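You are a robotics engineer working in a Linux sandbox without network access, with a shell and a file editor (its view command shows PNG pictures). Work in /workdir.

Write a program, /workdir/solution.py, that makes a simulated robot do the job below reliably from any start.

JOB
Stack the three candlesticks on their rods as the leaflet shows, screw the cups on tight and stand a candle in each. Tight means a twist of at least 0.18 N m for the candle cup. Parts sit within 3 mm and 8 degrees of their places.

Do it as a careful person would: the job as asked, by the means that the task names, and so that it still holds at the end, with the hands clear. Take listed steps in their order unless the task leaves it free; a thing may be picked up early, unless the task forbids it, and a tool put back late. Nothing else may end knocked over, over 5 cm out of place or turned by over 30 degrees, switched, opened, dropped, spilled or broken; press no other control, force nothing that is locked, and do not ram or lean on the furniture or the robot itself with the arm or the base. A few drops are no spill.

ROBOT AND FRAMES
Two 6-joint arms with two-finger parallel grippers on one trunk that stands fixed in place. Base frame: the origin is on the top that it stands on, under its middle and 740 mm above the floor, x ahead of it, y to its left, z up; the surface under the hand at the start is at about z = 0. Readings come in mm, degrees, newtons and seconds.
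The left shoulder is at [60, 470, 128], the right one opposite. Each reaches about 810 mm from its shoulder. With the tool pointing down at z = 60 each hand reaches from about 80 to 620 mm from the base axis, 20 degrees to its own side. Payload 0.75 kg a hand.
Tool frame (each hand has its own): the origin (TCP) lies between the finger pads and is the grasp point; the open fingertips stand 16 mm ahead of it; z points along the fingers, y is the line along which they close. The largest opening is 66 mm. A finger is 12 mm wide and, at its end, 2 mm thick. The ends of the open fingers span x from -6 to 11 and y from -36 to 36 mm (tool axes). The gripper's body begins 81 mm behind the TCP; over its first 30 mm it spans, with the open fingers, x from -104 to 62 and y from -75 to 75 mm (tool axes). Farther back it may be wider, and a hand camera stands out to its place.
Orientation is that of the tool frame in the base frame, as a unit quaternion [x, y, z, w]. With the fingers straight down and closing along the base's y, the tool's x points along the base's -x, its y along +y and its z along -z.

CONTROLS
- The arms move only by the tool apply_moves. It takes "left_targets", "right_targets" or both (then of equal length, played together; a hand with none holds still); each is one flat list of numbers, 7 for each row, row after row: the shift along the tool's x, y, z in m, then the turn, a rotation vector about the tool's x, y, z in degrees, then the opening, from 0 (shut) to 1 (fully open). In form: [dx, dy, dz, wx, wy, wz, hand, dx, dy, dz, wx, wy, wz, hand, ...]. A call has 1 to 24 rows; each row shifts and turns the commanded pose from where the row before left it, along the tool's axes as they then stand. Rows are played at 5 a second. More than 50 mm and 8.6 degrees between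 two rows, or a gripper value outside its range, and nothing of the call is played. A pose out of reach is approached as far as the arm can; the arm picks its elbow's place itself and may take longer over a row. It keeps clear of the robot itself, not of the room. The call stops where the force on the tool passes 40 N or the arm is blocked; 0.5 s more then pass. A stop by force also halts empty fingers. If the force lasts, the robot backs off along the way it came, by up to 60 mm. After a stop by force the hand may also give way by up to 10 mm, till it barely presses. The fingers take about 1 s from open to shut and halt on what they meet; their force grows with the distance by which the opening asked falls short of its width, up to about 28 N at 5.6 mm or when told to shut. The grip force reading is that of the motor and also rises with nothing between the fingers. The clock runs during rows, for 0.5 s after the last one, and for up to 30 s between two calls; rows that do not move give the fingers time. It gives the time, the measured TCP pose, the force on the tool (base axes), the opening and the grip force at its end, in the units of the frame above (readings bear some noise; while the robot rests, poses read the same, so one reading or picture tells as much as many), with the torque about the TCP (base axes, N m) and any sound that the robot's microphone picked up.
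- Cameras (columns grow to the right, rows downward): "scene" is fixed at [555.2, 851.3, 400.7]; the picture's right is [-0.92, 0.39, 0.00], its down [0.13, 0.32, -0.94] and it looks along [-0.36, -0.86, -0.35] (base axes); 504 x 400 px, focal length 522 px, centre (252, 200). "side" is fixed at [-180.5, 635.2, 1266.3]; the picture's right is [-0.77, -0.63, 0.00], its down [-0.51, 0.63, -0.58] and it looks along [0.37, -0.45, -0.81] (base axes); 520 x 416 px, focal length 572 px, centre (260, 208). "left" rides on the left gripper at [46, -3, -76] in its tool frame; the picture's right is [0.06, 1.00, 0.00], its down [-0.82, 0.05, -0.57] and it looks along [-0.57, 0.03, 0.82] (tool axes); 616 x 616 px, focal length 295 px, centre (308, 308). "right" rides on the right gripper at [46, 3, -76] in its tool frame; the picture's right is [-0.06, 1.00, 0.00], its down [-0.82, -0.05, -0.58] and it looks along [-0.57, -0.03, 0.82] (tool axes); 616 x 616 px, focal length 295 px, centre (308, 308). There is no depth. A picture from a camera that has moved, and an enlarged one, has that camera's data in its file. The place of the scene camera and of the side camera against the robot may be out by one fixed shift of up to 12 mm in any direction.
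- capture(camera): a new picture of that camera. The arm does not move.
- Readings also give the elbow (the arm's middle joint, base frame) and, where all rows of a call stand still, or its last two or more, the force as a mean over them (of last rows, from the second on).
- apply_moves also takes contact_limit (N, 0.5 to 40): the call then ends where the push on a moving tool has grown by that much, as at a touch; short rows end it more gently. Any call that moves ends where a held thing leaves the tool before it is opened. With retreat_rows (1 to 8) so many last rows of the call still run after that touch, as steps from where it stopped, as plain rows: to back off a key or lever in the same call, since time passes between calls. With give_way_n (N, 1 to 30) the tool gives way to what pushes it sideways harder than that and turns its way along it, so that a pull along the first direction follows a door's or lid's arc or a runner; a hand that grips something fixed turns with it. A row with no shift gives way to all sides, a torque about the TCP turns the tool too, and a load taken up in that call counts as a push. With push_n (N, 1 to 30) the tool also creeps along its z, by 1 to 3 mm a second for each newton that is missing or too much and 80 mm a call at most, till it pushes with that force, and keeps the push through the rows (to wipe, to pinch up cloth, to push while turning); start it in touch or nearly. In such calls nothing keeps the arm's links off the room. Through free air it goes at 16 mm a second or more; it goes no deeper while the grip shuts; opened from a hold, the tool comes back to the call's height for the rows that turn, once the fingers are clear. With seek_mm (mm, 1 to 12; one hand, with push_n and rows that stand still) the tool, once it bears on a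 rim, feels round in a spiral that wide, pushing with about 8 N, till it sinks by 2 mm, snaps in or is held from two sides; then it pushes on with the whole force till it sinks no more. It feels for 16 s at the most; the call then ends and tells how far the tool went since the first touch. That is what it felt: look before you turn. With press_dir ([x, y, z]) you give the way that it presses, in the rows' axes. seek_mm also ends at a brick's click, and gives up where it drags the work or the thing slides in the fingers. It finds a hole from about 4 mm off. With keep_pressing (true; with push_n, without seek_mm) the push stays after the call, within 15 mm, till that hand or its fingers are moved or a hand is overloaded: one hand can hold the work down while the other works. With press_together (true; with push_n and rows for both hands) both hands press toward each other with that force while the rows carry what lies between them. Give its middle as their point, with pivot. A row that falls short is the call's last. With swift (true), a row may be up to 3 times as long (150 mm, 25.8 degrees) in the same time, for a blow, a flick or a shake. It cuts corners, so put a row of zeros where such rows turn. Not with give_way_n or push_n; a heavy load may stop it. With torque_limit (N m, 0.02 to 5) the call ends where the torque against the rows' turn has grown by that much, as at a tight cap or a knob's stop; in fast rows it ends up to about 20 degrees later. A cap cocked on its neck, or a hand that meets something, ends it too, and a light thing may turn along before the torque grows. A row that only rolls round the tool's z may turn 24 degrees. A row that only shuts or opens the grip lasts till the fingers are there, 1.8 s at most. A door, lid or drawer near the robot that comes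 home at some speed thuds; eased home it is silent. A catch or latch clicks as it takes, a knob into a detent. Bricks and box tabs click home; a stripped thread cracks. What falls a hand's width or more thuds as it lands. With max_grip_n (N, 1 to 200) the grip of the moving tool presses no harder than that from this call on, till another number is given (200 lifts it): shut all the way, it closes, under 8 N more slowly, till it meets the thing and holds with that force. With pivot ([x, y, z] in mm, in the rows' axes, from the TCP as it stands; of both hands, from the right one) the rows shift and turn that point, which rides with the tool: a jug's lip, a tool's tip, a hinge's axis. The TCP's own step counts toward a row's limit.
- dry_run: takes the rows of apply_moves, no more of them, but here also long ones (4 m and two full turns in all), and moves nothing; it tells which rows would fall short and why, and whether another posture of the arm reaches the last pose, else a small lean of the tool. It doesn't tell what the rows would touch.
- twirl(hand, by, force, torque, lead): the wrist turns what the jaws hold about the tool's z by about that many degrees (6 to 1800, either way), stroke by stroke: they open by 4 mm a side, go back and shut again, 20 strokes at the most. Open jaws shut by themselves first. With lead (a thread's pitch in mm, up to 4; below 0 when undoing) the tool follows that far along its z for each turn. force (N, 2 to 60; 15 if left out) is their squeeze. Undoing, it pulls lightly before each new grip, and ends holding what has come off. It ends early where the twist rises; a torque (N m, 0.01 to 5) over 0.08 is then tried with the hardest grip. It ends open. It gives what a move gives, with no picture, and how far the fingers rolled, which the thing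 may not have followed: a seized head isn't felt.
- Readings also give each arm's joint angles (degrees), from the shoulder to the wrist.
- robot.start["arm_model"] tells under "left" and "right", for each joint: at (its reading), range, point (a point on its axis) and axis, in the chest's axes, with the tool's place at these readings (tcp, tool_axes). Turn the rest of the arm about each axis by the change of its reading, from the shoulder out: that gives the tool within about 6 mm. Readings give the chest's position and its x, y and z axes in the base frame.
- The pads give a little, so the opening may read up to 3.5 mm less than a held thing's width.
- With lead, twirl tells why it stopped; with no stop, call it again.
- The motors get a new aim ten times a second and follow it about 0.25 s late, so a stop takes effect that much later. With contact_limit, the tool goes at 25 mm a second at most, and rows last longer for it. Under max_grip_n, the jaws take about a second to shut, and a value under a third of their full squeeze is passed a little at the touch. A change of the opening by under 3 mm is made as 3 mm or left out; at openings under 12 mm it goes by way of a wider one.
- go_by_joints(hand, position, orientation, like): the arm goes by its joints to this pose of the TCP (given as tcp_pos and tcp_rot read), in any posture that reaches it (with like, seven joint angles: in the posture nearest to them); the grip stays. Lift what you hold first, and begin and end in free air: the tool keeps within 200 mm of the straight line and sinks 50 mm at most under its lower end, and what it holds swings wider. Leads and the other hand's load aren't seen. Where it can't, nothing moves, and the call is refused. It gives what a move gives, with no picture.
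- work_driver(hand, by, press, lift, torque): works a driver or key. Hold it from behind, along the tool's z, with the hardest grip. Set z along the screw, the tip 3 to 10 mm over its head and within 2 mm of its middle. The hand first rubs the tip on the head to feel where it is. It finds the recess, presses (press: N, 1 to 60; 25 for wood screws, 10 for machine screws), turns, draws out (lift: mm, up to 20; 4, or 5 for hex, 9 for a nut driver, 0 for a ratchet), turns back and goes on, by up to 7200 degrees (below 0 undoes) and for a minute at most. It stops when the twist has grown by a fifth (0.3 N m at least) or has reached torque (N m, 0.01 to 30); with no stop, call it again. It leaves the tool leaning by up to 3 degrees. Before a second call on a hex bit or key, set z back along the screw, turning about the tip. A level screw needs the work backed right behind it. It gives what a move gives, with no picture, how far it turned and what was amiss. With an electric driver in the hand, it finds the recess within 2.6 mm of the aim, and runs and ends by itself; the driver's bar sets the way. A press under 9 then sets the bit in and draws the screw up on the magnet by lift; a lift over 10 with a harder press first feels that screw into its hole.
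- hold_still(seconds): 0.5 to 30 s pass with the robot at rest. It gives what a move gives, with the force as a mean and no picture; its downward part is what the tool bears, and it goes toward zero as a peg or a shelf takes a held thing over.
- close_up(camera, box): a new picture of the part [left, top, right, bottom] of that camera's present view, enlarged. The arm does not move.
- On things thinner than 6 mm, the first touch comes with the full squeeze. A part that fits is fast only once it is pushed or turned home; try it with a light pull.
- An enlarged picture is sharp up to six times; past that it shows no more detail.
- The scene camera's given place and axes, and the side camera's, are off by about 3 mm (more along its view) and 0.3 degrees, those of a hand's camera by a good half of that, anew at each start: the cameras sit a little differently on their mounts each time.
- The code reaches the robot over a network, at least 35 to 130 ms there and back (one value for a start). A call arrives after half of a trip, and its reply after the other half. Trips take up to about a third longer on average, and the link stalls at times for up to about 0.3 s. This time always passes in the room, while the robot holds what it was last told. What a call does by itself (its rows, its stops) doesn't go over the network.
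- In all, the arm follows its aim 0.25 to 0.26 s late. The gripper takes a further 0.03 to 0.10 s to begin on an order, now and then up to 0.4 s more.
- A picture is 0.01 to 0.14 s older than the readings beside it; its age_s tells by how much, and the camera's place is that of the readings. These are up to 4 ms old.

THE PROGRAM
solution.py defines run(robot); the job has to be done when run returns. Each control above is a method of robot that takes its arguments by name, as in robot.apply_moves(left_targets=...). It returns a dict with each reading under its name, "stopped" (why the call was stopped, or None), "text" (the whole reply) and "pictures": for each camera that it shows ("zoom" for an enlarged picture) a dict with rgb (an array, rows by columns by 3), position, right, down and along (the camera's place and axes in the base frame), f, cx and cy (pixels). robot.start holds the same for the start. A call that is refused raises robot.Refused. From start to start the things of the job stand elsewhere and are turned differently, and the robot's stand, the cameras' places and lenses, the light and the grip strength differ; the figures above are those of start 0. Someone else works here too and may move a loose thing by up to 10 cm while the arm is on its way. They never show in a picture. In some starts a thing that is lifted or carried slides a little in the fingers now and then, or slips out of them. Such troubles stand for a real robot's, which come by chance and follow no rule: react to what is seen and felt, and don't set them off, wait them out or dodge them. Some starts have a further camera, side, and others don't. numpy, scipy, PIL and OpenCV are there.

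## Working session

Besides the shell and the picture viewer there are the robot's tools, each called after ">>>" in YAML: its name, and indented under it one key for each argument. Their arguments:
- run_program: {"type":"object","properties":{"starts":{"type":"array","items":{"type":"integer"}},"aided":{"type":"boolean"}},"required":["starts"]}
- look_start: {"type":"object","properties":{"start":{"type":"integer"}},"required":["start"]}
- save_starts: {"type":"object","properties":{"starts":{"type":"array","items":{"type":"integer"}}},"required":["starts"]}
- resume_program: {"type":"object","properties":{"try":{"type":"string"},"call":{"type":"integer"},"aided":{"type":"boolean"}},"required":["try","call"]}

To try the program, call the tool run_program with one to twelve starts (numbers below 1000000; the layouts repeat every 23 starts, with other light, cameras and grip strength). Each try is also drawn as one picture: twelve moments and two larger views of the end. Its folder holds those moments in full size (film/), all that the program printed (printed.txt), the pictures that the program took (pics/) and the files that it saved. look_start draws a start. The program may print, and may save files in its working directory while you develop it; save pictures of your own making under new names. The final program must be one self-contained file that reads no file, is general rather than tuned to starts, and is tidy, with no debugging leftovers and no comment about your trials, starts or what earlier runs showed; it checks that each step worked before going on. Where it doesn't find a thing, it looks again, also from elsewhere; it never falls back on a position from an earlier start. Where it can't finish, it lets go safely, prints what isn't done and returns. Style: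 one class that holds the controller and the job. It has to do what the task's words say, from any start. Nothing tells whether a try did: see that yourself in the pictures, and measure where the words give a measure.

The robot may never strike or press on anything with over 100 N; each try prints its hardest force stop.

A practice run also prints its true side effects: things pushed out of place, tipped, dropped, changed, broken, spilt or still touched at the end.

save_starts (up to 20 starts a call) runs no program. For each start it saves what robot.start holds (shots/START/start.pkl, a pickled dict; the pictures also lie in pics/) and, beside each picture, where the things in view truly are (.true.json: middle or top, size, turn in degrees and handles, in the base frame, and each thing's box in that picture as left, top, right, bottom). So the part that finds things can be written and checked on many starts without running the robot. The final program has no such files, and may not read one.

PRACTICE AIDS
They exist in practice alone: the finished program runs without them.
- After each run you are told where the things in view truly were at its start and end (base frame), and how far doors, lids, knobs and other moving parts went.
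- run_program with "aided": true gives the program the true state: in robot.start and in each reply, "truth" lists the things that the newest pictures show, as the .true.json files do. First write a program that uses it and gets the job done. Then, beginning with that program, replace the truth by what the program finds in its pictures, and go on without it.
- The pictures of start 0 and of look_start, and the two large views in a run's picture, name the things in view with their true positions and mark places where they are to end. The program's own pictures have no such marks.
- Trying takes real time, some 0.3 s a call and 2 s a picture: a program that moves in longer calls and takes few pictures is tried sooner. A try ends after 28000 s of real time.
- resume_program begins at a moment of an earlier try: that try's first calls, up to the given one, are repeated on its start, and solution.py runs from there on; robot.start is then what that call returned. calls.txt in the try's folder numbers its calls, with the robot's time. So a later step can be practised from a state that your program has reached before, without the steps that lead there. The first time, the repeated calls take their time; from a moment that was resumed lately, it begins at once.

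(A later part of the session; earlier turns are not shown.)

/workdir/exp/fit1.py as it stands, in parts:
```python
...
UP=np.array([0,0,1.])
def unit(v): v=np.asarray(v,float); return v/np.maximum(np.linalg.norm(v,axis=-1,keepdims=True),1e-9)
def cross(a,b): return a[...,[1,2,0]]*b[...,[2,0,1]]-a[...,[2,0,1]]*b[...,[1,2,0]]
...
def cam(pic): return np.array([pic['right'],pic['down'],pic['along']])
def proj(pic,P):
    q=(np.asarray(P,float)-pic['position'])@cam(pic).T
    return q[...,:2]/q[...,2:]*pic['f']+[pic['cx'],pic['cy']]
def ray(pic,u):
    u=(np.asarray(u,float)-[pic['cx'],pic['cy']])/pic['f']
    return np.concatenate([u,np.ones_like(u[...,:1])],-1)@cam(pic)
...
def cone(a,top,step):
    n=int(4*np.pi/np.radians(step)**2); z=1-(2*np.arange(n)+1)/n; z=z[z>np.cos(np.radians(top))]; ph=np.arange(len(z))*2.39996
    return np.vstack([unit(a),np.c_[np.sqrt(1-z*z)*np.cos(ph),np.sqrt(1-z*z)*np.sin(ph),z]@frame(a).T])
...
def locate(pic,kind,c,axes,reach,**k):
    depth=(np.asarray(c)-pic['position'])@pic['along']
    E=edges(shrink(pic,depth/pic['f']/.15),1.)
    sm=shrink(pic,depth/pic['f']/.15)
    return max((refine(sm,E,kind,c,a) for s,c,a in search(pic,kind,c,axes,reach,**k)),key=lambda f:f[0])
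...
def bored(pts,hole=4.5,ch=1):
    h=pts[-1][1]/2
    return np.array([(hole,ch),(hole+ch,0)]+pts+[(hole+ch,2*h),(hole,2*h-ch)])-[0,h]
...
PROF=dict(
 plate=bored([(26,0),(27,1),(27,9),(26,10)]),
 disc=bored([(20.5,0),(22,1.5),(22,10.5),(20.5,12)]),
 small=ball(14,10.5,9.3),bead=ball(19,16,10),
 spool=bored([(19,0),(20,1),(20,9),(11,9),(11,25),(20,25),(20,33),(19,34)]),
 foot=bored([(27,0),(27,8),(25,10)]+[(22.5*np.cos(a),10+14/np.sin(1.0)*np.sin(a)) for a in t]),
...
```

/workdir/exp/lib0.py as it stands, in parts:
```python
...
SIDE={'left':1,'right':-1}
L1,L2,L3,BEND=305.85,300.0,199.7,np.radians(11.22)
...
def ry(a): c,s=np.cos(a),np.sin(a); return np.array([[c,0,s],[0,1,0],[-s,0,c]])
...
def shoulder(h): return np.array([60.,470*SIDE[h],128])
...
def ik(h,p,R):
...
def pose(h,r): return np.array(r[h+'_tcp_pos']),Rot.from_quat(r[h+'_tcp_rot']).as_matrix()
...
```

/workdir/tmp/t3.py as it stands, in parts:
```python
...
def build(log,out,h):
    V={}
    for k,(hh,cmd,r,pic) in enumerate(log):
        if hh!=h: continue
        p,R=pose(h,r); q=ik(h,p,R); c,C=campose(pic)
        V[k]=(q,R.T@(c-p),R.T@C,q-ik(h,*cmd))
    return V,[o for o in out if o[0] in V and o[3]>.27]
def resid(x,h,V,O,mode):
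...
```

View /workdir/tmp/m.png

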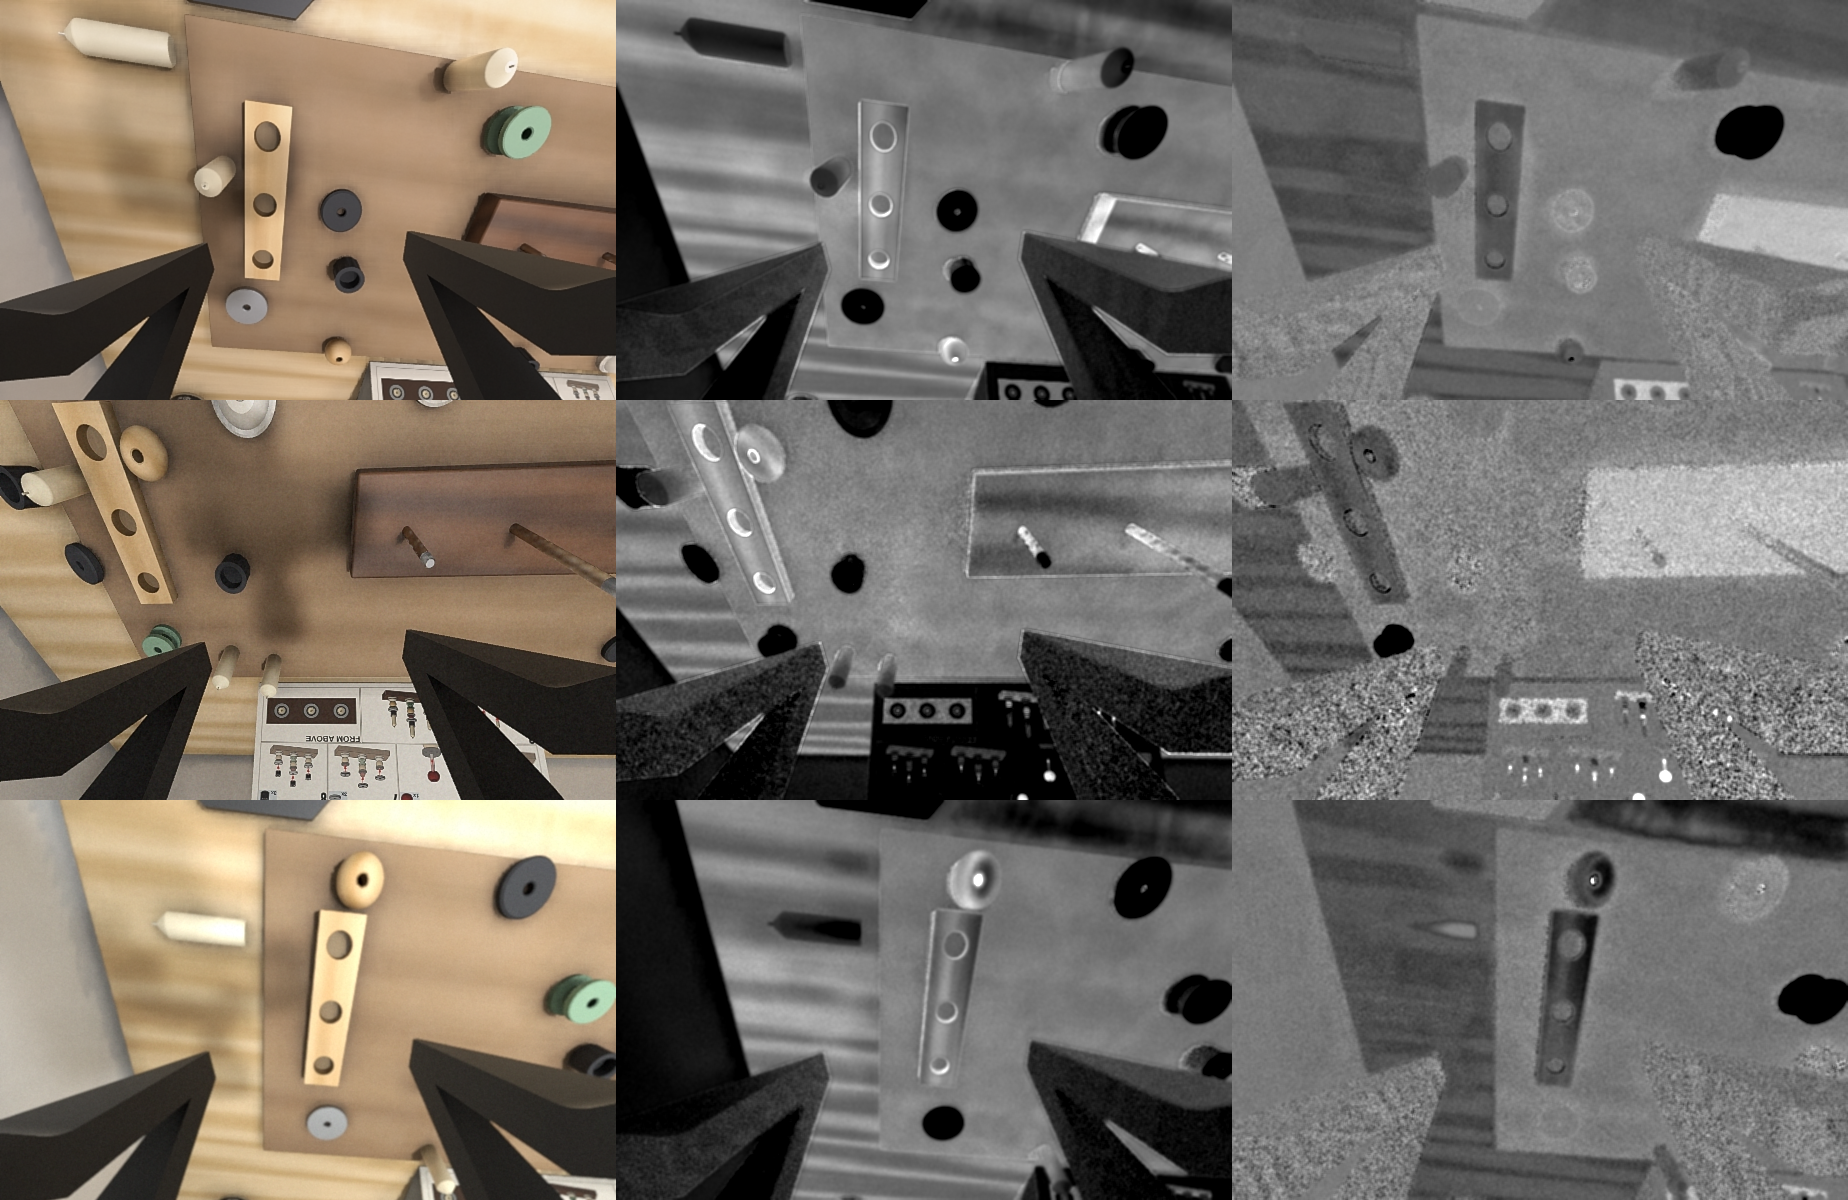

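```bash
cd /workdir; export OMP_NUM_THREADS=1
cat > tmp/c3.py <<'E'
import sys,pickle,glob; sys.path.insert(0,'exp'); sys.path.insert(0,'tmp')
from fit1 import *
from lib0 import *
from scipy.optimize import least_squares
import t3
ims=[];OUT={}
for f,lg,out in t3.res:
    T,log=pickle.load(open(f,'rb'))
    for h in SIDE:
        L=[l for l in log if l[0]==h]
        G=np.array([np.log(cv2.imdecode(l[3]['rgb'],1)[...,0]+8.) for l in L]); G=np.exp(np.sort(G,0)[len(G)//2:].mean(0)).astype(np.float32)
        pic=L[0][3];p,R=pose(h,L[0][2]); t=R.T@(pic['position']-p); M=cam(pic)@R
        loc=dict(pic,position=t,right=M[0],down=M[1],along=M[2]); rays=[];us=[]
        for s in (-1,1):
            u=proj(loc,[5,33*s,16]).astype(int); W=cv2.resize(G[u[1]-30:u[1]+30,u[0]-30:u[0]+30],None,fx=4,fy=4,interpolation=cv2.INTER_CUBIC)
            lo,hi=np.percentile(W,[8,60]); m=W<(lo+hi)/2; y,x=np.nonzero(m); sc=-y-s*x*.8; k=sc>sc.max()-2
            uu=(np.array([x[k].mean(),y[k].mean()])+.5)/4+u-30; us.append(uu); rays.append(unit(ray(loc,uu)))
            v=np.clip(W,0,255).astype(np.uint8); cv2.circle(v,(int(x[k].mean()),int(y[k].mean())),2,255,-1); ims.append(v)
        d=np.linalg.lstsq(np.array([-rays[0],rays[1]]).T,[0,66,0],rcond=None)[0]; mid=t+(rays[0]*d[0]+rays[1]*d[1])/2
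        V,O=t3.build(lg,out,h); sig=np.r_[[3]*6,[.2]*3,[3]*3,[2]*2,[2]*6,[1]*6]
        x=least_squares(lambda x:np.r_[t3.resid(x,h,V,O,'gain sag'),x/sig*.5],np.zeros(26),loss='cauchy',f_scale=1.5).x
        print(f[-14:-8],h[0],t,round(pic['f'],1),mid,x[9:12],mid+x[9:12],L[0][2][h+'_finger_gap']); OUT[f,h]=mid
print(np.mean(list(OUT.values()),0),np.std(list(OUT.values()),0)); pickle.dump(OUT,open('tmp/mid.pkl','wb'))
cv2.imwrite('tmp/m.png',np.vstack([np.hstack(ims[i:i+8]) for i in range(0,16,8)]))
E
python tmp/c3.py
```

```text
tart23 l [ 47.19  -2.53 -76.13] 295.4 [ 9.13 -0.33 15.59] [ 0.07  0.03 -4.84] [ 9.19 -0.3  10.74] 65.9
tart23 r [ 46.41   2.89 -76.34] 295.4 [ 7.7  -0.13 13.16] [ 1.27  0.58 -1.3 ] [ 8.97  0.44 11.86] 65.9
tart24 l [ 45.45  -2.78 -75.95] 295.4 [ 8.92  1.41 15.43] [-0.5  -1.42  2.7 ] [ 8.42 -0.01 18.13] 66.0
tart24 r [ 46.9    2.58 -76.44] 295.4 [10.62 -0.83 15.61] [-1.28  1.38  0.6 ] [ 9.34  0.55 16.21] 66.0
tart25 l [ 45.3   -2.37 -76.33] 295.4 [ 7.31 -0.85 15.04] [-0.43 -0.68 -1.09] [ 6.88 -1.53 13.94] 66.1
tart25 r [ 46.81   2.09 -76.42] 295.4 [ 8.46 -0.99 14.38] [ 1.58  1.16 -0.53] [10.04  0.17 13.85] 66.1
tart26 l [ 47.25  -3.64 -76.43] 295.4 [10.51 -2.81 11.79] [-1.07  1.06  3.12] [ 9.45 -1.75 14.91] 66.0
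tart26 r [ 46.47   3.19 -76.75] 295.4 [ 8.05  1.34 15.03] [ 0.52  0.02 -0.37] [ 8.57  1.36 14.65] 66.0
tart27 l [ 47.1   -3.99 -75.93] 295.4 [ 8.88 -0.27 17.43] [ 2.34 -1.22  6.64] [11.23 -1.49 24.07] 66.1
tart27 r [ 46.91   2.89 -76.43] 295.4 [11.53 -0.04 12.92] [-2.72 -0.83  2.63] [ 8.81 -0.87 15.55] 66.1
tart28 l [ 46.5   -1.94 -76.22] 295.4 [ 8.15  2.09 14.49] [ 0.31 -0.71  1.12] [ 8.45  1.38 15.61] 66.0
tart28 r [ 46.32   2.35 -76.55] 295.4 [ 6.35  0.88 14.59] [ 1.3  -0.53 -0.64] [ 7.65  0.35 13.95] 66.0
tart29 l [ 46.05  -1.94 -76.12] 295.4 [10.32  1.72 13.05] [-2.1  -1.08 -1.56] [ 8.22  0.64 11.5 ] 66.0
tart29 r [ 46.61   2.14 -76.24] 295.4 [10.99 -0.46 11.47] [-2.42  1.46  4.8 ] [ 8.57  1.   16.27] 66.0
tart31 l [ 47.34  -3.13 -76.43] 295.4 [ 8.92  0.13 11.61] [ 0.65 -0.38  1.7 ] [ 9.57 -0.25 13.31] 66.0
tart31 r [ 46.25   3.43 -76.53] 295.4 [ 9.21  0.54 13.97] [-1.14  0.4  -0.32] [ 8.06  0.94 13.64] 66.0
tart36 l [ 46.5   -3.78 -76.45] 295.4 [ 7.73 -1.68 15.81] [ 0.5   1.36 -0.15] [ 8.23 -0.32 15.65] 66.0
tart36 r [ 46.55   3.33 -76.24] 295.4 [ 9.72  0.46 16.3 ] [-0.01 -0.25  0.49] [ 9.71  0.21 16.79] 66.0
tart37 l [ 46.34  -2.27 -76.23] 295.4 [ 7.45  0.03 14.73] [1.61 1.29 0.99] [ 9.06  1.32 15.72] 66.1
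tart37 r [ 46.11   2.7  -76.54] 295.4 [ 6.96 -1.   16.77] [1.18 0.9  0.58] [ 8.14 -0.11 17.36] 66.1
tart38 l [ 45.71  -2.44 -76.35] 295.4 [ 6.98  1.62 15.19] [ 1.5  -1.29  1.84] [ 8.48  0.33 17.03] 66.0
tart38 r [ 46.66   2.39 -76.34] 295.4 [ 8.25  0.62 12.48] [ 0.5  -1.93  2.47] [ 8.75 -1.31 14.95] 66.0
tart43 l [ 47.19  -2.73 -76.04] 295.4 [ 8.12  1.88 16.22] [ 1.96 -2.09 -4.26] [10.09 -0.22 11.96] 66.0
tart43 r [ 46.21   3.   -76.53] 295.4 [ 9.22  0.07 14.75] [-1.75 -0.87 -2.79] [ 7.48 -0.8  11.96] 66.0
[ 8.73  0.14 14.49] [1.34 1.17 1.6 ]
```

View /workdir/tmp/m.png

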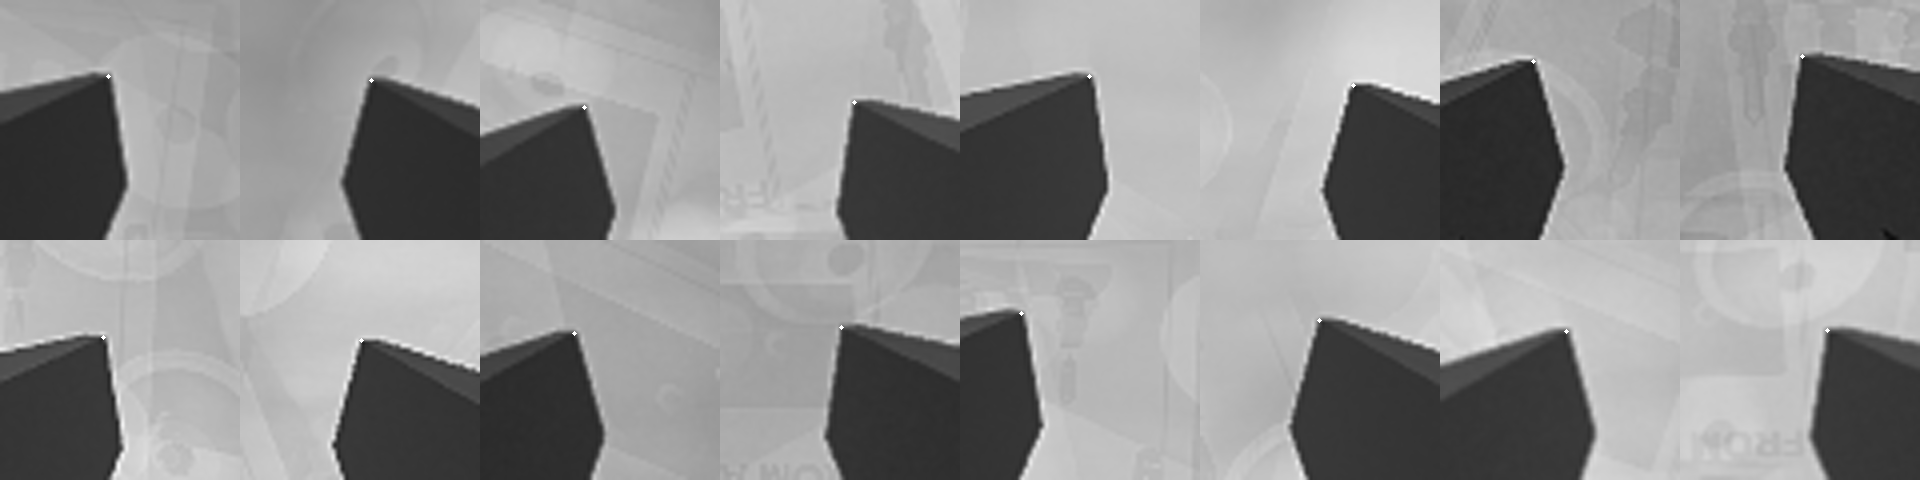

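```bash
cd /workdir; export OMP_NUM_THREADS=1; cat > tmp/c4.py <<'E'
import sys,pickle,glob; sys.path.insert(0,'exp'); sys.path.insert(0,'tmp')
import fit1
from fit1 import *
from lib0 import *
PROF['spool']=bored([(20,0),(20,8),(11,8),(11,26),(20,26),(20,33),(19,34)])
PROF['cup']=np.array([(0,-32),(16.1,-32),(16.1,-2.1),(17,-2.1),(17,0),(12.4,0),(11.4,-1),(11.4,-16),(0,-16)])+[0,16.]
PROF['rod']=np.array([(0,-22),(4,-22),(4,-14.01),(4.3,-14),(4,-13.9),(4,-2.7),(2.94,0),(0,0)])+[0,5.]
out=[]
for f in sorted(glob.glob('runs/009*/log.pkl'))[:1]:
    for k,(tag,h,P,cmd,r,z) in enumerate(pickle.load(open(f,'rb'))):
        z['rgb']=cv2.imdecode(z['rgb'],1)
        if tag=='candle': continue
        s,c,a=locate(z,tag,P,cone(UP,8,4),28 if tag!='rod' else 14,grain=.7 if tag!='rod' else .3)
        p,R=pose(h,r);q=ik(h,p,R)
        print(tag,p.round(),np.degrees(q).round(1),np.degrees(q-ik(h,*cmd))[1:5].round(1),c.round(1),np.degrees(a[:2]).round(1),round(s,2))
        out.append((tag,P,q,q-ik(h,*cmd),R.T@(c-p),R.T@a,R.T@(z['position']-p),s))
pickle.dump(out,open('tmp/close.pkl','wb'))
E
python tmp/c4.py
```

```text
spool [ 397. -250.  116.] [33.2 11.9 96.2 -0.1 72.6 32.7] [ 0.3  0.4 -0.1  0.1] [ 380.3 -270.6   29.5] [1.3 4.4] 0.54
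spool [ 406. -250.  115.] [32.4 13.3 94.4 -0.1 73.  32.5] [ 0.1  0.8 -0.1 -0.2] [ 379.9 -271.    29.8] [1.3 4.5] 0.53
spool [ 416. -250.  115.] [31.7 14.7 92.4 -0.1 73.6 31.8] [ 0.   1.  -0.1 -0.3] [ 379.9 -271.5   30. ] [1.2 4.4] 0.56
spool [ 409. -252.  108.] [32.1 14.8 93.6 -0.1 73.7 32.1] [ 1.6 -0.1 -0.1  0.5] [ 380.  -270.9   29.8] [1.4 4.4] 0.55
spool [ 399. -252.  105.] [32.8 13.9 95.7 -0.1 72.9 32.8] [ 2.2 -0.1 -0.1  0.4] [ 380.1 -269.8   29.4] [1.5 4.4] 0.52
spool [ 398. -260.  105.] [31.9 12.9 97.1 -0.1 72.5 32. ] [ 2.2 -0.1 -0.1  0.4] [ 379.4 -269.9   28.7] [1.5 4.3] 0.53
spool [ 398. -270.  106.] [30.7 11.9 98.3 -0.1 72.2 30.9] [ 2.2 -0.1 -0.1  0.4] [ 378.4 -269.7   28. ] [1.5 4.3] 0.55
spool [ 397. -263.  109.] [31.7 11.9 97.8 -0.1 72.3 31.7] [ 1.2  0.6 -0.1  0.2] [ 379.  -270.1   28.7] [1.4 4.4] 0.54
spool [ 398. -252.  115.] [32.9 11.9 96.5 -0.2 72.4 33. ] [ 0.2  0.6 -0.2 -0.1] [ 380.1 -270.5   29.5] [1.3 4.4] 0.53
spool [ 398. -252.  123.] [32.9 12.  94.7 -0.1 75.  32.9] [ 1.1  0.8 -0.1 -0.2] [ 379.9 -271.6   29.6] [1.3 4.4] 0.53
spool [ 398. -252.  133.] [32.8 11.9 92.8 -0.  77.6 32.8] [ 1.7  0.9 -0.  -0.3] [ 380.  -272.3   29.5] [1.4 4.3] 0.53
spool [ 400. -251.  128.] [32.8 12.  93.9 -0.1 75.5 32.8] [ 1.1 -0.  -0.1  0.3] [ 379.6 -271.9   29.5] [1.4 4.4] 0.53
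spool [ 400. -251.  118.] [32.9 11.9 95.9 -0.1 72.7 32.9] [ 0.2  0.1 -0.1  0.2] [ 379.9 -271.1   29.5] [1.3 4.4] 0.53
spool [ 427. -251.  116.] [30.9 16.3 89.9 -0.2 74.4 31.1] [ 0.1  0.8 -0.2 -0.2] [ 379.5 -272.1   30.4] [1.4 4.6] 0.57
spool [ 400. -252.  105.] [32.6 13.9 95.7  0.1 72.9 32.6] [ 2.2 -0.2  0.1  0.4] [ 380.2 -270.    29.4] [1.3 4.2] 0.53
spool [ 399. -280.  106.] [29.3 11.  99.7 -0.  71.6 29.4] [ 2.1  0.  -0.   0.1] [ 378.1 -268.9   26.5] [-0.9  2.1] 0.45
spool [ 398. -252.  116.] [32.8 11.7 96.6 -0.1 72.2 32.8] [ 0.   0.8 -0.1 -0.3] [ 380.  -270.7   29.3] [1.3 4.4] 0.53
cup [ 457. -300.  135.] [23.2 16.3 86.2  0.1 78.1 13.3] [ 0.1  0.9  0.1 -0.4] [ 451.7 -317.9   30.2] [1.9 3.9] 0.43
cup [ 400. -301.  122.] [ 30.   -2.7 115.8  -8.7  50.5  24.5] [ 1.8 -0.   0.1  0.3] [ 453.9 -315.9   26.1] [1.6 5. ] 0.49
cup [ 427. -340.  136.] [ 16.8   3.3 104.4   5.7  64.8 -35.1] [ 0.2  0.6 -0.4  0. ] [ 446.3 -314.2   23.8] [2.  4.2] 0.47
cup [ 390. -306.  120.] [ 37.3  -8.6 128.  -34.2  38.4  60.2] [1.5 0.1 0.1 0.1] [ 460.5 -317.9   29. ] [0.1 5.7] 0.49
rod [ 344. -168.  186.] [46.7 11.5 83.2  0.  86.2 46.6] [0.  0.8 0.  0.1] [ 322.  -179.6  129.4] [-0.7  5. ] 0.47Traceback (most recent call last):
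  File "/workdir/tmp/c4.py", line 13, in <module>
    s,c,a=locate(z,tag,P,cone(UP,8,4),28 if tag!='rod' else 14,grain=.7 if tag!='rod' else .3)
          ~~~~~~^^^^^^^^^^^^^^^^^^^^^^^^^^^^^^^^^^^^^^^^^^^^^^^^^^^^^^^^^^^^^^^^^^^^^^^^^^^^^^
  File "/workdir/exp/fit1.py", line 107, in locate
    return max((refine(sm,E,kind,c,a) for s,c,a in search(pic,kind,c,axes,reach,**k)),key=lambda f:f[0])
                                                   ~~~~~~^^^^^^^^^^^^^^^^^^^^^^^^^^^
  File "/workdir/exp/fit1.py", line 79, in search
    P,u,n=outline(sm,kind,ck,a,4.)
          ~~~~~~~^^^^^^^^^^^^^^^^^
  File "/workdir/exp/fit1.py", line 48, in outline
    P,T=cached(kind,round(np.degrees(np.arccos(np.clip(v@F[:,2]/d,-1,1)))/2),round(np.log(d)/np.log(1.15)),gap)
        ~~~~~~^^^^^^^^^^^^^^^^^^^^^^^^^^^^^^^^^^^^^^^^^^^^^^^^^^^^^^^^^^^^^^^^^^^^^^^^^^^^^^^^^^^^^^^^^^^^^^^^^
  File "/workdir/exp/fit1.py", line 45, in cached
    return contour(PROF[kind],(d*np.sin(p),d*np.cos(p)),gap)[:2]
                   ~~~~^^^^^^
KeyError: 'rodall'
```

```bash
cd /workdir; export OMP_NUM_THREADS=1; sed -i "s/if tag=='candle': continue/if tag not in('spool','cup','rod'): continue/" tmp/c4.py; python tmp/c4.py | tail -7; cat > tmp/c5.py <<'E'
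import sys,pickle,glob; sys.path.insert(0,'exp'); sys.path.insert(0,'tmp')
from fit1 import *
from lib0 import *
from scipy.optimize import least_squares
res=pickle.load(open('tmp/obs.pkl','rb')); MID=pickle.load(open('tmp/mid.pkl','rb'))
def Rv(k,a):
    c,s=np.cos(a),np.sin(a);M=np.zeros(a.shape+(3,3));i,j=(k+1)%3,(k+2)%3
    M[...,k,k]=1;M[...,i,i]=c;M[...,j,j]=c;M[...,i,j]=-s;M[...,j,i]=s;return M
def FK(h,q,dl=np.zeros(3)):
    A=Rv(2,q[:,0]);e=shoulder(h)+(A@Rv(1,q[:,1]+BEND))[:,:,2]*(L1+dl[0]);F=A@Rv(1,q[:,1]+q[:,2]-np.pi/2);w=e+F[:,:,0]*(L2+dl[1])
    G=F@Rv(0,q[:,3]);R=G@Rv(1,q[:,4])@Rv(0,q[:,5])@ry(np.pi/2)
    return w+R[:,:,2]*(L3+dl[2]),R,e,w,F,G
def tau(h,q):
    p,R,e,w,F,G=FK(h,q);s=shoulder(h);g=np.array([0,0,-1.])
    m=[(.8,(s+e)/2+.2*(e-s)),(1.,(e+w)/2+.1*(w-e)),(.9,w+R[:,:,2]*85-R[:,:,0]*8)]
    T=lambda o,ax,ms:sum((np.cross(c-o,g)*ax).sum(1)*k for k,c in ms)/100
    return np.c_[0*q[:,0],T(s,F[:,:,1],m),T(e,F[:,:,1],m[1:]),T(w,F[:,:,0],m[2:]),T(w,G[:,:,1],m[2:]),T(w,R[:,:,2],m[2:])]
def data(f,log,out,h):
    Q=[];V=[];C=[];W=[];E=[];A=[];T=[]
    sh=np.array([8.73,.0,14.49])-MID[f,h]
    for k,kind,c,s,u,c2,a in out:
        hh,cmd,r,pic=log[k]
        if hh!=h or s<.3: continue
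        p,R=pose(h,r);q=ik(h,p,R);Q.append(q);E.append(q-ik(h,*cmd));V.append(R.T@(c2-p)+sh);T.append(R.T@(pic['position']-p)+sh);C.append(c);A.append(R.T@a);W.append(1)
    if 'start23' in f and h=='right':
        for tag,P,q,e,v,a,t,s in pickle.load(open('tmp/close.pkl','rb')):
            if tag=='spool' and s>.5: Q.append(q);E.append(e);V.append(v+sh);T.append(t+sh);C.append([377,-256,26]);A.append(a);W.append(1)
    return [np.array(x,float) for x in (Q,E,V,T,C,A)]
def resid(x,h,D,mode):
    Q,E,V,T,C,A=D; dq=np.radians(x[:6])+0*Q
    if 'gain' in mode: dq=dq+np.radians(x[6:12])*(Q-[0,0,1.5,0,1.5,0])
    if 'flex' in mode: dq=dq+np.radians(x[12:18])*tau(h,Q)*[1,.3,.5,1,1,1]
    if 'play' in mode: dq=dq+np.radians(x[18:24])*np.tanh(np.degrees(E-[0,.02,.006,0,0,0])*5)
    if 'lash' in mode: dq=dq+np.radians(x[24:30])*np.tanh(tau(h,Q)*10)
    if 'cyc' in mode: dq=dq+np.radians(x[30:36])*np.sin(Q)+np.radians(x[36:42])*np.cos(Q)
    p,R=FK(h,Q+dq,x[42:45]*('len' in mode))[:2]
    if 'base' in mode:
        B=Rot.from_rotvec(np.radians(x[45:48])*.3).as_matrix();p=(p-shoulder(h))@B.T+shoulder(h)+x[48:51];R=B@R
    v=np.einsum('nij,ni->nj',R,C-p)-T; w=V-T; d=np.linalg.norm(w,axis=1)
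    return np.c_[np.cross(unit(v),unit(w))*d[:,None],(np.linalg.norm(v,axis=1)-d)*.25*(250/d)]
sig=np.r_[[3]*6,[2]*6,[2]*6,[1]*6,[1]*6,[2]*12,[4]*3,[3]*6]
modes=('','gain','flex','play','lash','cyc','len','base','flex play','flex lash','flex len','flex base','gain flex')
tot=[];X=[]
for f,log,out in res:
    for h in SIDE:
        D=data(f,log,out,h);row=[]
        for mode in modes:
            o=least_squares(lambda x:np.r_[resid(x,h,D,mode).ravel(),x/sig*.5],np.zeros(51),loss='soft_l1',f_scale=1.)
            r=resid(o.x,h,D,mode);row.append(np.median(np.linalg.norm(r[:,:3],axis=1)))
            if mode=='flex lash': X.append(o.x[[0,1,2,3,4,5,13,14,15,16,17,25,26,27,28,29]])
        tot.append(row)
print(modes);print(np.array(tot)[:6]);print(np.mean(tot,0));print(np.array(X))
E
python tmp/c5.py
```

```text
rod [ 344. -168.  186.] [46.7 11.5 83.2  0.  86.2 46.6] [0.  0.8 0.  0.1] [ 322.  -179.6  129.4] [-0.7  5. ] 0.47
rod [ 302. -165.  161.] [51.6  8.4 92.4  0.  81.6 51.5] [ 2.2 -0.1  0.   0.3] [ 323.9 -176.4  128.3] [-1.5  4.6] 0.45
rod [ 260. -165.  158.] [ 66.6  -1.6 107.6 -19.6  69.   72.6] [1.8 0.  0.1 0.2] [ 330.8 -174.1  130.1] [-3.9  4.9] 0.38
rod [ 260. -165.  158.] [ 66.6  -1.6 107.6 -19.6  69.   72.6] [1.8 0.  0.1 0.2] [ 330.9 -174.1  130. ] [-4.   4.9] 0.39
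rod [346. -66. 230.] [ 54.7  31.5  43.8  -0.1 105.5  54.6] [ 0.3  0.6 -0.1 -0.1] [323.6 -78.4 184.2] [-1.5  4.9] 0.5
rod [303. -63. 209.] [ 59.1  26.3  56.4  -0.1 100.1  59. ] [ 2.6 -0.1 -0.1  0.3] [325.1 -76.2 184.2] [-2.2  4.9] 0.4
rod [301. -97. 217.] [57.2 18.9 66.5 -0.  97.1 -2.8] [ 2.2  0.2 -0.   0.1] [323.9 -76.1 180.6] [-1.6  3.3] 0.4
('', 'gain', 'flex', 'play', 'lash', 'cyc', 'len', 'base', 'flex play', 'flex lash', 'flex len', 'flex base', 'gain flex')
[[1.94 1.56 1.6  1.11 1.86 1.16 1.53 0.66 1.15 1.61 1.54 0.55 1.43]
 [0.85 0.69 1.02 1.03 1.07 0.75 1.02 0.3  1.07 1.04 1.06 0.37 0.73]
 [0.9  0.73 0.64 0.7  0.59 0.62 0.67 0.64 0.4  0.55 0.6  0.36 0.45]
 [0.64 0.62 0.64 0.57 0.64 0.59 0.49 0.3  0.58 0.63 0.61 0.38 0.57]
 [1.65 0.89 1.13 0.95 1.21 0.8  1.43 0.7  0.77 1.13 1.16 0.48 0.81]
 [1.72 1.07 1.42 0.94 1.58 0.91 1.62 0.88 0.95 1.27 1.32 0.66 0.97]]
[1.13 0.93 1.   0.92 1.05 0.78 1.06 0.68 0.83 0.97 0.96 0.59 0.82]
[[ 1.42  2.24 -0.74 -2.35  3.42 -0.5  -0.4  -0.64  1.61  2.43 -0.28  0.23 -0.08 -0.13 -0.29 -0.76]
 [-0.73 -2.74  0.58  3.6  -4.32  1.77  0.44  1.04 -3.42 -0.76 -0.02 -0.28  0.06  0.55  0.05 -0.04]
 [ 0.05 -1.21  0.86 -0.49 -1.26 -1.13  0.18  0.26  0.92 -0.23 -0.03 -0.13  0.09 -0.27 -0.12 -0.09]
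 [ 1.24  0.02  1.05 -2.9  -0.7  -1.21 -0.06 -0.36 -1.43  0.52  0.05  0.    0.11  0.21  0.03  0.12]
 [-1.02  1.79 -2.74  3.92  1.   -1.03 -0.21  0.82  2.16 -0.38  0.06  0.19 -0.28 -0.42 -0.1   0.16]
 [-0.09  1.69 -0.78 -1.69  2.1  -2.18 -0.12 -0.32  3.09 -1.38 -0.49  0.18 -0.09 -0.32  0.41 -1.51]
 [-0.05 -1.19  0.43 -0.62 -1.79  4.54  0.12  0.47 -2.91 -0.   -0.41 -0.13  0.05  0.47  0.04 -1.17]
 [ 0.78  0.03 -4.01 -1.74 -1.06 -0.04 -0.01  2.08 -0.37 -1.19 -0.04  0.   -0.38  0.1   0.09 -0.11]
 [-1.31 -1.51  1.14  1.49 -4.14 -2.73 -0.05  0.52 -5.92  0.14  0.28 -0.16  0.12  0.97 -0.01  0.74]
 [-0.21  0.69  0.39  0.54  0.4  -3.65 -0.17 -0.35  0.15  1.56  0.02  0.08  0.04  0.08 -0.2   0.04]
 [-0.04 -0.08  1.67 -0.02 -0.31 -3.88 -0.17 -0.62  1.34 -0.23  0.14 -0.01  0.18 -0.24  0.09  0.36]
 [-0.11 -0.93  1.45  0.9  -1.11 -1.02  0.23 -0.25 -1.96 -0.03 -0.09 -0.1   0.16  0.23  0.03 -0.22]
 [ 0.36  0.77  3.12 -0.44  1.09  1.82 -0.13 -1.81  2.65  0.59  0.18  0.08  0.31 -0.48 -0.09  0.45]
 [ 0.07 -1.63  2.95  0.97 -2.76  3.45  0.28 -0.56 -1.15 -0.62 -0.05 -0.18  0.3   0.15  0.15 -0.12]
 [ 0.57  0.77  1.53 -1.11  1.5  -0.96 -0.1  -1.17 -0.85  0.59 -0.1   0.08  0.17  0.29  0.04 -0.26]
 [-0.65 -0.86  1.88  2.27 -0.35 -1.31  0.23 -0.56  1.43  0.41  0.   -0.1   0.2  -0.24 -0.07  0.  ]
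 [ 0.22  0.29 -2.02 -0.66 -0.73  1.17 -0.14  1.14 -0.06  0.29 -0.11  0.03 -0.21 -0.06 -0.23 -0.29]
 [-0.65 -1.28  3.77  2.21 -1.27 -0.71  0.26 -1.23 -0.71  1.17  0.2  -0.14  0.36  0.06 -0.21  0.52]
 [-0.38 -0.45 -1.13  0.03 -1.28 -2.8  -0.06  0.87 -2.12 -1.27  0.   -0.05 -0.12  0.31  0.11  0.01]
 [ 0.13 -0.32  1.8   0.   -0.98  4.45  0.07 -0.61 -0.08 -0.35 -0.08 -0.04  0.19  0.07  0.16 -0.19]
 [-0.45 -1.28  0.79 -0.17 -2.   -1.87  0.05  0.29 -0.98  0.9   0.09 -0.14  0.09  0.08 -0.17  0.23]
 [ 0.04 -1.17 -0.67 -0.09 -1.18  1.21  0.2   0.88  0.8  -0.64  0.05 -0.13 -0.07 -0.14  0.13  0.12]
 [-1.45  0.35 -3.21  3.6  -0.03  1.18  0.03  1.35 -0.25 -0.82 -0.11  0.04 -0.32  0.02  0.07 -0.28]
 [-0.8   0.68 -0.29  1.59  1.51  0.27 -0.22 -0.07  2.21  0.18 -0.16  0.07 -0.03 -0.31 -0.12 -0.4 ]]
```

```bash
cd /workdir; export OMP_NUM_THREADS=1; sed -i "s/^modes=.*/modes=('base','base flex','base play','base flex play','base cyc','base len','base gain','base lash','base flex play len','base flex play cyc')/; s/if mode=='flex lash': X.append(.*/if mode=='base flex play': X.append(o.x[[0,1,2,3,4,5,13,14,15,16,18,19,20,21,22,23,45,46,47,48,49,50]])/; s/\[4\]\*3,\[3\]\*6/[4]*3,[6]*3,[5]*3/" tmp/c5.py; sed -i "s/print(np.array(X))/print(np.array(X).round(1));print(np.mean(X,0));print(np.std(X,0))/" tmp/c5.py; python tmp/c5.py
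```

```text
('base', 'base flex', 'base play', 'base flex play', 'base cyc', 'base len', 'base gain', 'base lash', 'base flex play len', 'base flex play cyc')
[[0.66 0.54 0.54 0.44 0.49 0.56 0.55 0.49 0.32 0.33]
 [0.3  0.34 0.39 0.42 0.35 0.36 0.36 0.3  0.4  0.3 ]
 [0.63 0.36 0.47 0.26 0.4  0.4  0.42 0.31 0.31 0.27]
 [0.32 0.36 0.23 0.33 0.29 0.32 0.28 0.36 0.31 0.34]
 [0.69 0.5  0.48 0.41 0.5  0.59 0.52 0.46 0.38 0.37]
 [0.87 0.61 0.64 0.48 0.72 0.84 0.74 0.69 0.53 0.46]]
[0.67 0.59 0.6  0.52 0.53 0.63 0.6  0.58 0.51 0.45]
[[  0.8   1.   -0.9  -3.2   2.5  -0.7  -0.1   0.3   0.6   0.1  -0.   -0.   -0.1  -0.    0.1  -0.    0.1  -2.5   0.9   8.2   4.    0.4]
 [ -0.6   1.6  -3.    3.   -3.9   1.7  -0.2   1.3   0.3  -0.7  -0.    0.    0.   -0.    0.    0.    1.6  -2.6  -0.8 -13.8  -4.3   0.7]
 [  0.1  -0.2  -0.   -0.5  -0.6  -1.1  -0.    0.2  -1.3  -0.9   0.1  -0.   -0.    0.    0.1  -0.    0.3  -0.6   0.2  -2.7   0.2  -1.3]
 [  0.8   0.1  -0.1  -3.   -0.2  -1.5  -0.1  -0.1   0.    0.3   0.    0.1   0.    0.   -0.   -0.   -0.9   0.1   0.9  -2.2   1.7  -2. ]
 [ -0.9  -1.5  -1.7   3.9   1.3  -1.2   0.1   0.8  -0.8  -1.    0.1  -0.   -0.   -0.1  -0.    0.1   5.    0.4  -1.    4.2  -6.   -5.2]
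 [  0.1   1.9   0.9  -1.5   2.4  -2.   -0.2  -0.9   0.4   1.2   0.   -0.    0.    0.   -0.1  -0.1   0.5  -3.2   0.1   3.9   1.7  -4.1]
 [  0.1  -0.2   0.7  -0.6  -2.1   4.7  -0.    0.3   0.9   0.2  -0.1  -0.    0.   -0.    0.   -0.   -0.6  -1.5   0.1  -3.    1.3   1.7]
 [  0.4   0.2   0.2  -1.9  -1.8  -0.2  -0.    0.2   0.1  -0.2  -0.   -0.    0.    0.    0.    0.    0.   -2.5   0.5  -5.    1.2   0.6]
 [ -0.5  -0.4   2.9   1.8  -3.9  -2.5  -0.1  -0.8   1.3   0.4  -0.2  -0.1  -0.1  -0.    0.1  -0.    0.8  -0.3  -0.6  -8.8  -1.4   0.7]
 [ -0.2   1.3  -2.1   0.8   0.4  -3.7  -0.3   0.7   1.2   0.2  -0.1   0.   -0.   -0.   -0.    0.1  -0.5  -0.6  -0.2  -0.3  -2.5   0.3]
 [  0.   -1.1   2.1   0.1   0.6  -3.8  -0.   -1.   -0.8   0.4   0.   -0.   -0.    0.1  -0.    0.1   1.1   2.6   0.    0.7  -1.3  -4. ]
 [ -0.3  -0.6   1.5   0.9  -1.3  -1.2   0.1  -0.4  -0.4   0.2   0.1  -0.    0.   -0.   -0.    0.   -1.3  -0.8  -0.4  -4.5  -0.1   0.9]
 [  0.2  -0.2  -2.4  -0.7   2.3   1.8  -0.    0.6  -1.8  -0.7   0.1   0.1   0.    0.1  -0.    0.2   0.   -0.4   0.2   4.   -0.5  -9.2]
 [ -0.2  -0.7   2.1   0.9  -2.3   3.2   0.2  -0.6  -0.4  -0.   -0.   -0.1  -0.    0.    0.   -0.    0.1  -2.1  -0.2  -5.9  -0.2  -4.2]
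 [  0.2   0.9   1.   -1.4   0.4  -1.1  -0.1  -0.2   1.6   0.8  -0.1   0.    0.   -0.1   0.   -0.   -1.1  -1.5   0.2   3.7   3.3   3.3]
 [ -0.4  -1.1   1.3   2.3  -1.1  -1.3   0.3   0.2  -0.4  -0.7  -0.   -0.    0.1   0.1  -0.    0.1   1.    0.7  -0.5   0.9  -1.9   3.8]
 [  0.    0.7  -2.1  -0.6  -1.6   1.   -0.1   1.4  -0.1  -1.5  -0.1   0.    0.   -0.1   0.1  -0.1  -1.2  -0.7   0.    0.3   1.8   4.7]
 [ -0.5  -1.8   0.5   2.4  -1.2  -0.7   0.3   0.4  -0.9  -0.7  -0.    0.2   0.1   0.1  -0.    0.   -1.2   0.4  -0.6   0.9  -0.6  -0.6]
 [  0.   -0.2  -0.8   0.2  -0.5  -2.3  -0.1  -0.1  -0.6  -0.2   0.1   0.   -0.    0.   -0.   -0.    1.3   1.7   0.   -4.9  -0.8  -3.2]
 [ -0.1  -0.    0.4  -0.   -0.5   4.3   0.   -0.3   0.    0.3   0.   -0.1  -0.    0.   -0.   -0.   -0.   -0.8  -0.1  -3.3  -0.2  -4.4]
 [  0.1  -0.   -1.4   0.1  -0.7  -1.2  -0.1   0.2  -0.7  -0.5   0.1  -0.   -0.    0.    0.    0.    1.1   0.6   0.1  -8.   -1.4  -4.1]
 [  0.1  -0.   -0.5  -0.3  -0.8   1.2   0.1   0.3  -0.2   0.    0.   -0.   -0.   -0.    0.1   0.    1.7   1.    0.1  -1.7  -1.5   0.6]
 [ -1.   -0.1   1.9   3.9  -1.1   1.1   0.1  -0.4   0.5  -0.1  -0.1  -0.    0.   -0.    0.1  -0.    1.2  -0.6  -1.2  -1.5  -3.9   4.6]
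 [ -0.5  -0.3   0.2   1.9   0.4   0.3  -0.1   0.5  -0.3  -0.6  -0.    0.1   0.    0.1   0.    0.2  -0.5   0.3  -0.6   4.3  -0.8   4.7]]
[-0.1  -0.03  0.02  0.35 -0.56 -0.21 -0.01  0.1  -0.07 -0.16 -0.01 -0.    0.    0.01  0.01  0.02  0.35 -0.54 -0.12 -1.44 -0.51 -0.64]
[0.44 0.9  1.55 1.89 1.65 2.18 0.14 0.62 0.82 0.61 0.07 0.06 0.04 0.05 0.05 0.07 1.33 1.39 0.52 4.9  2.25 3.54]
```

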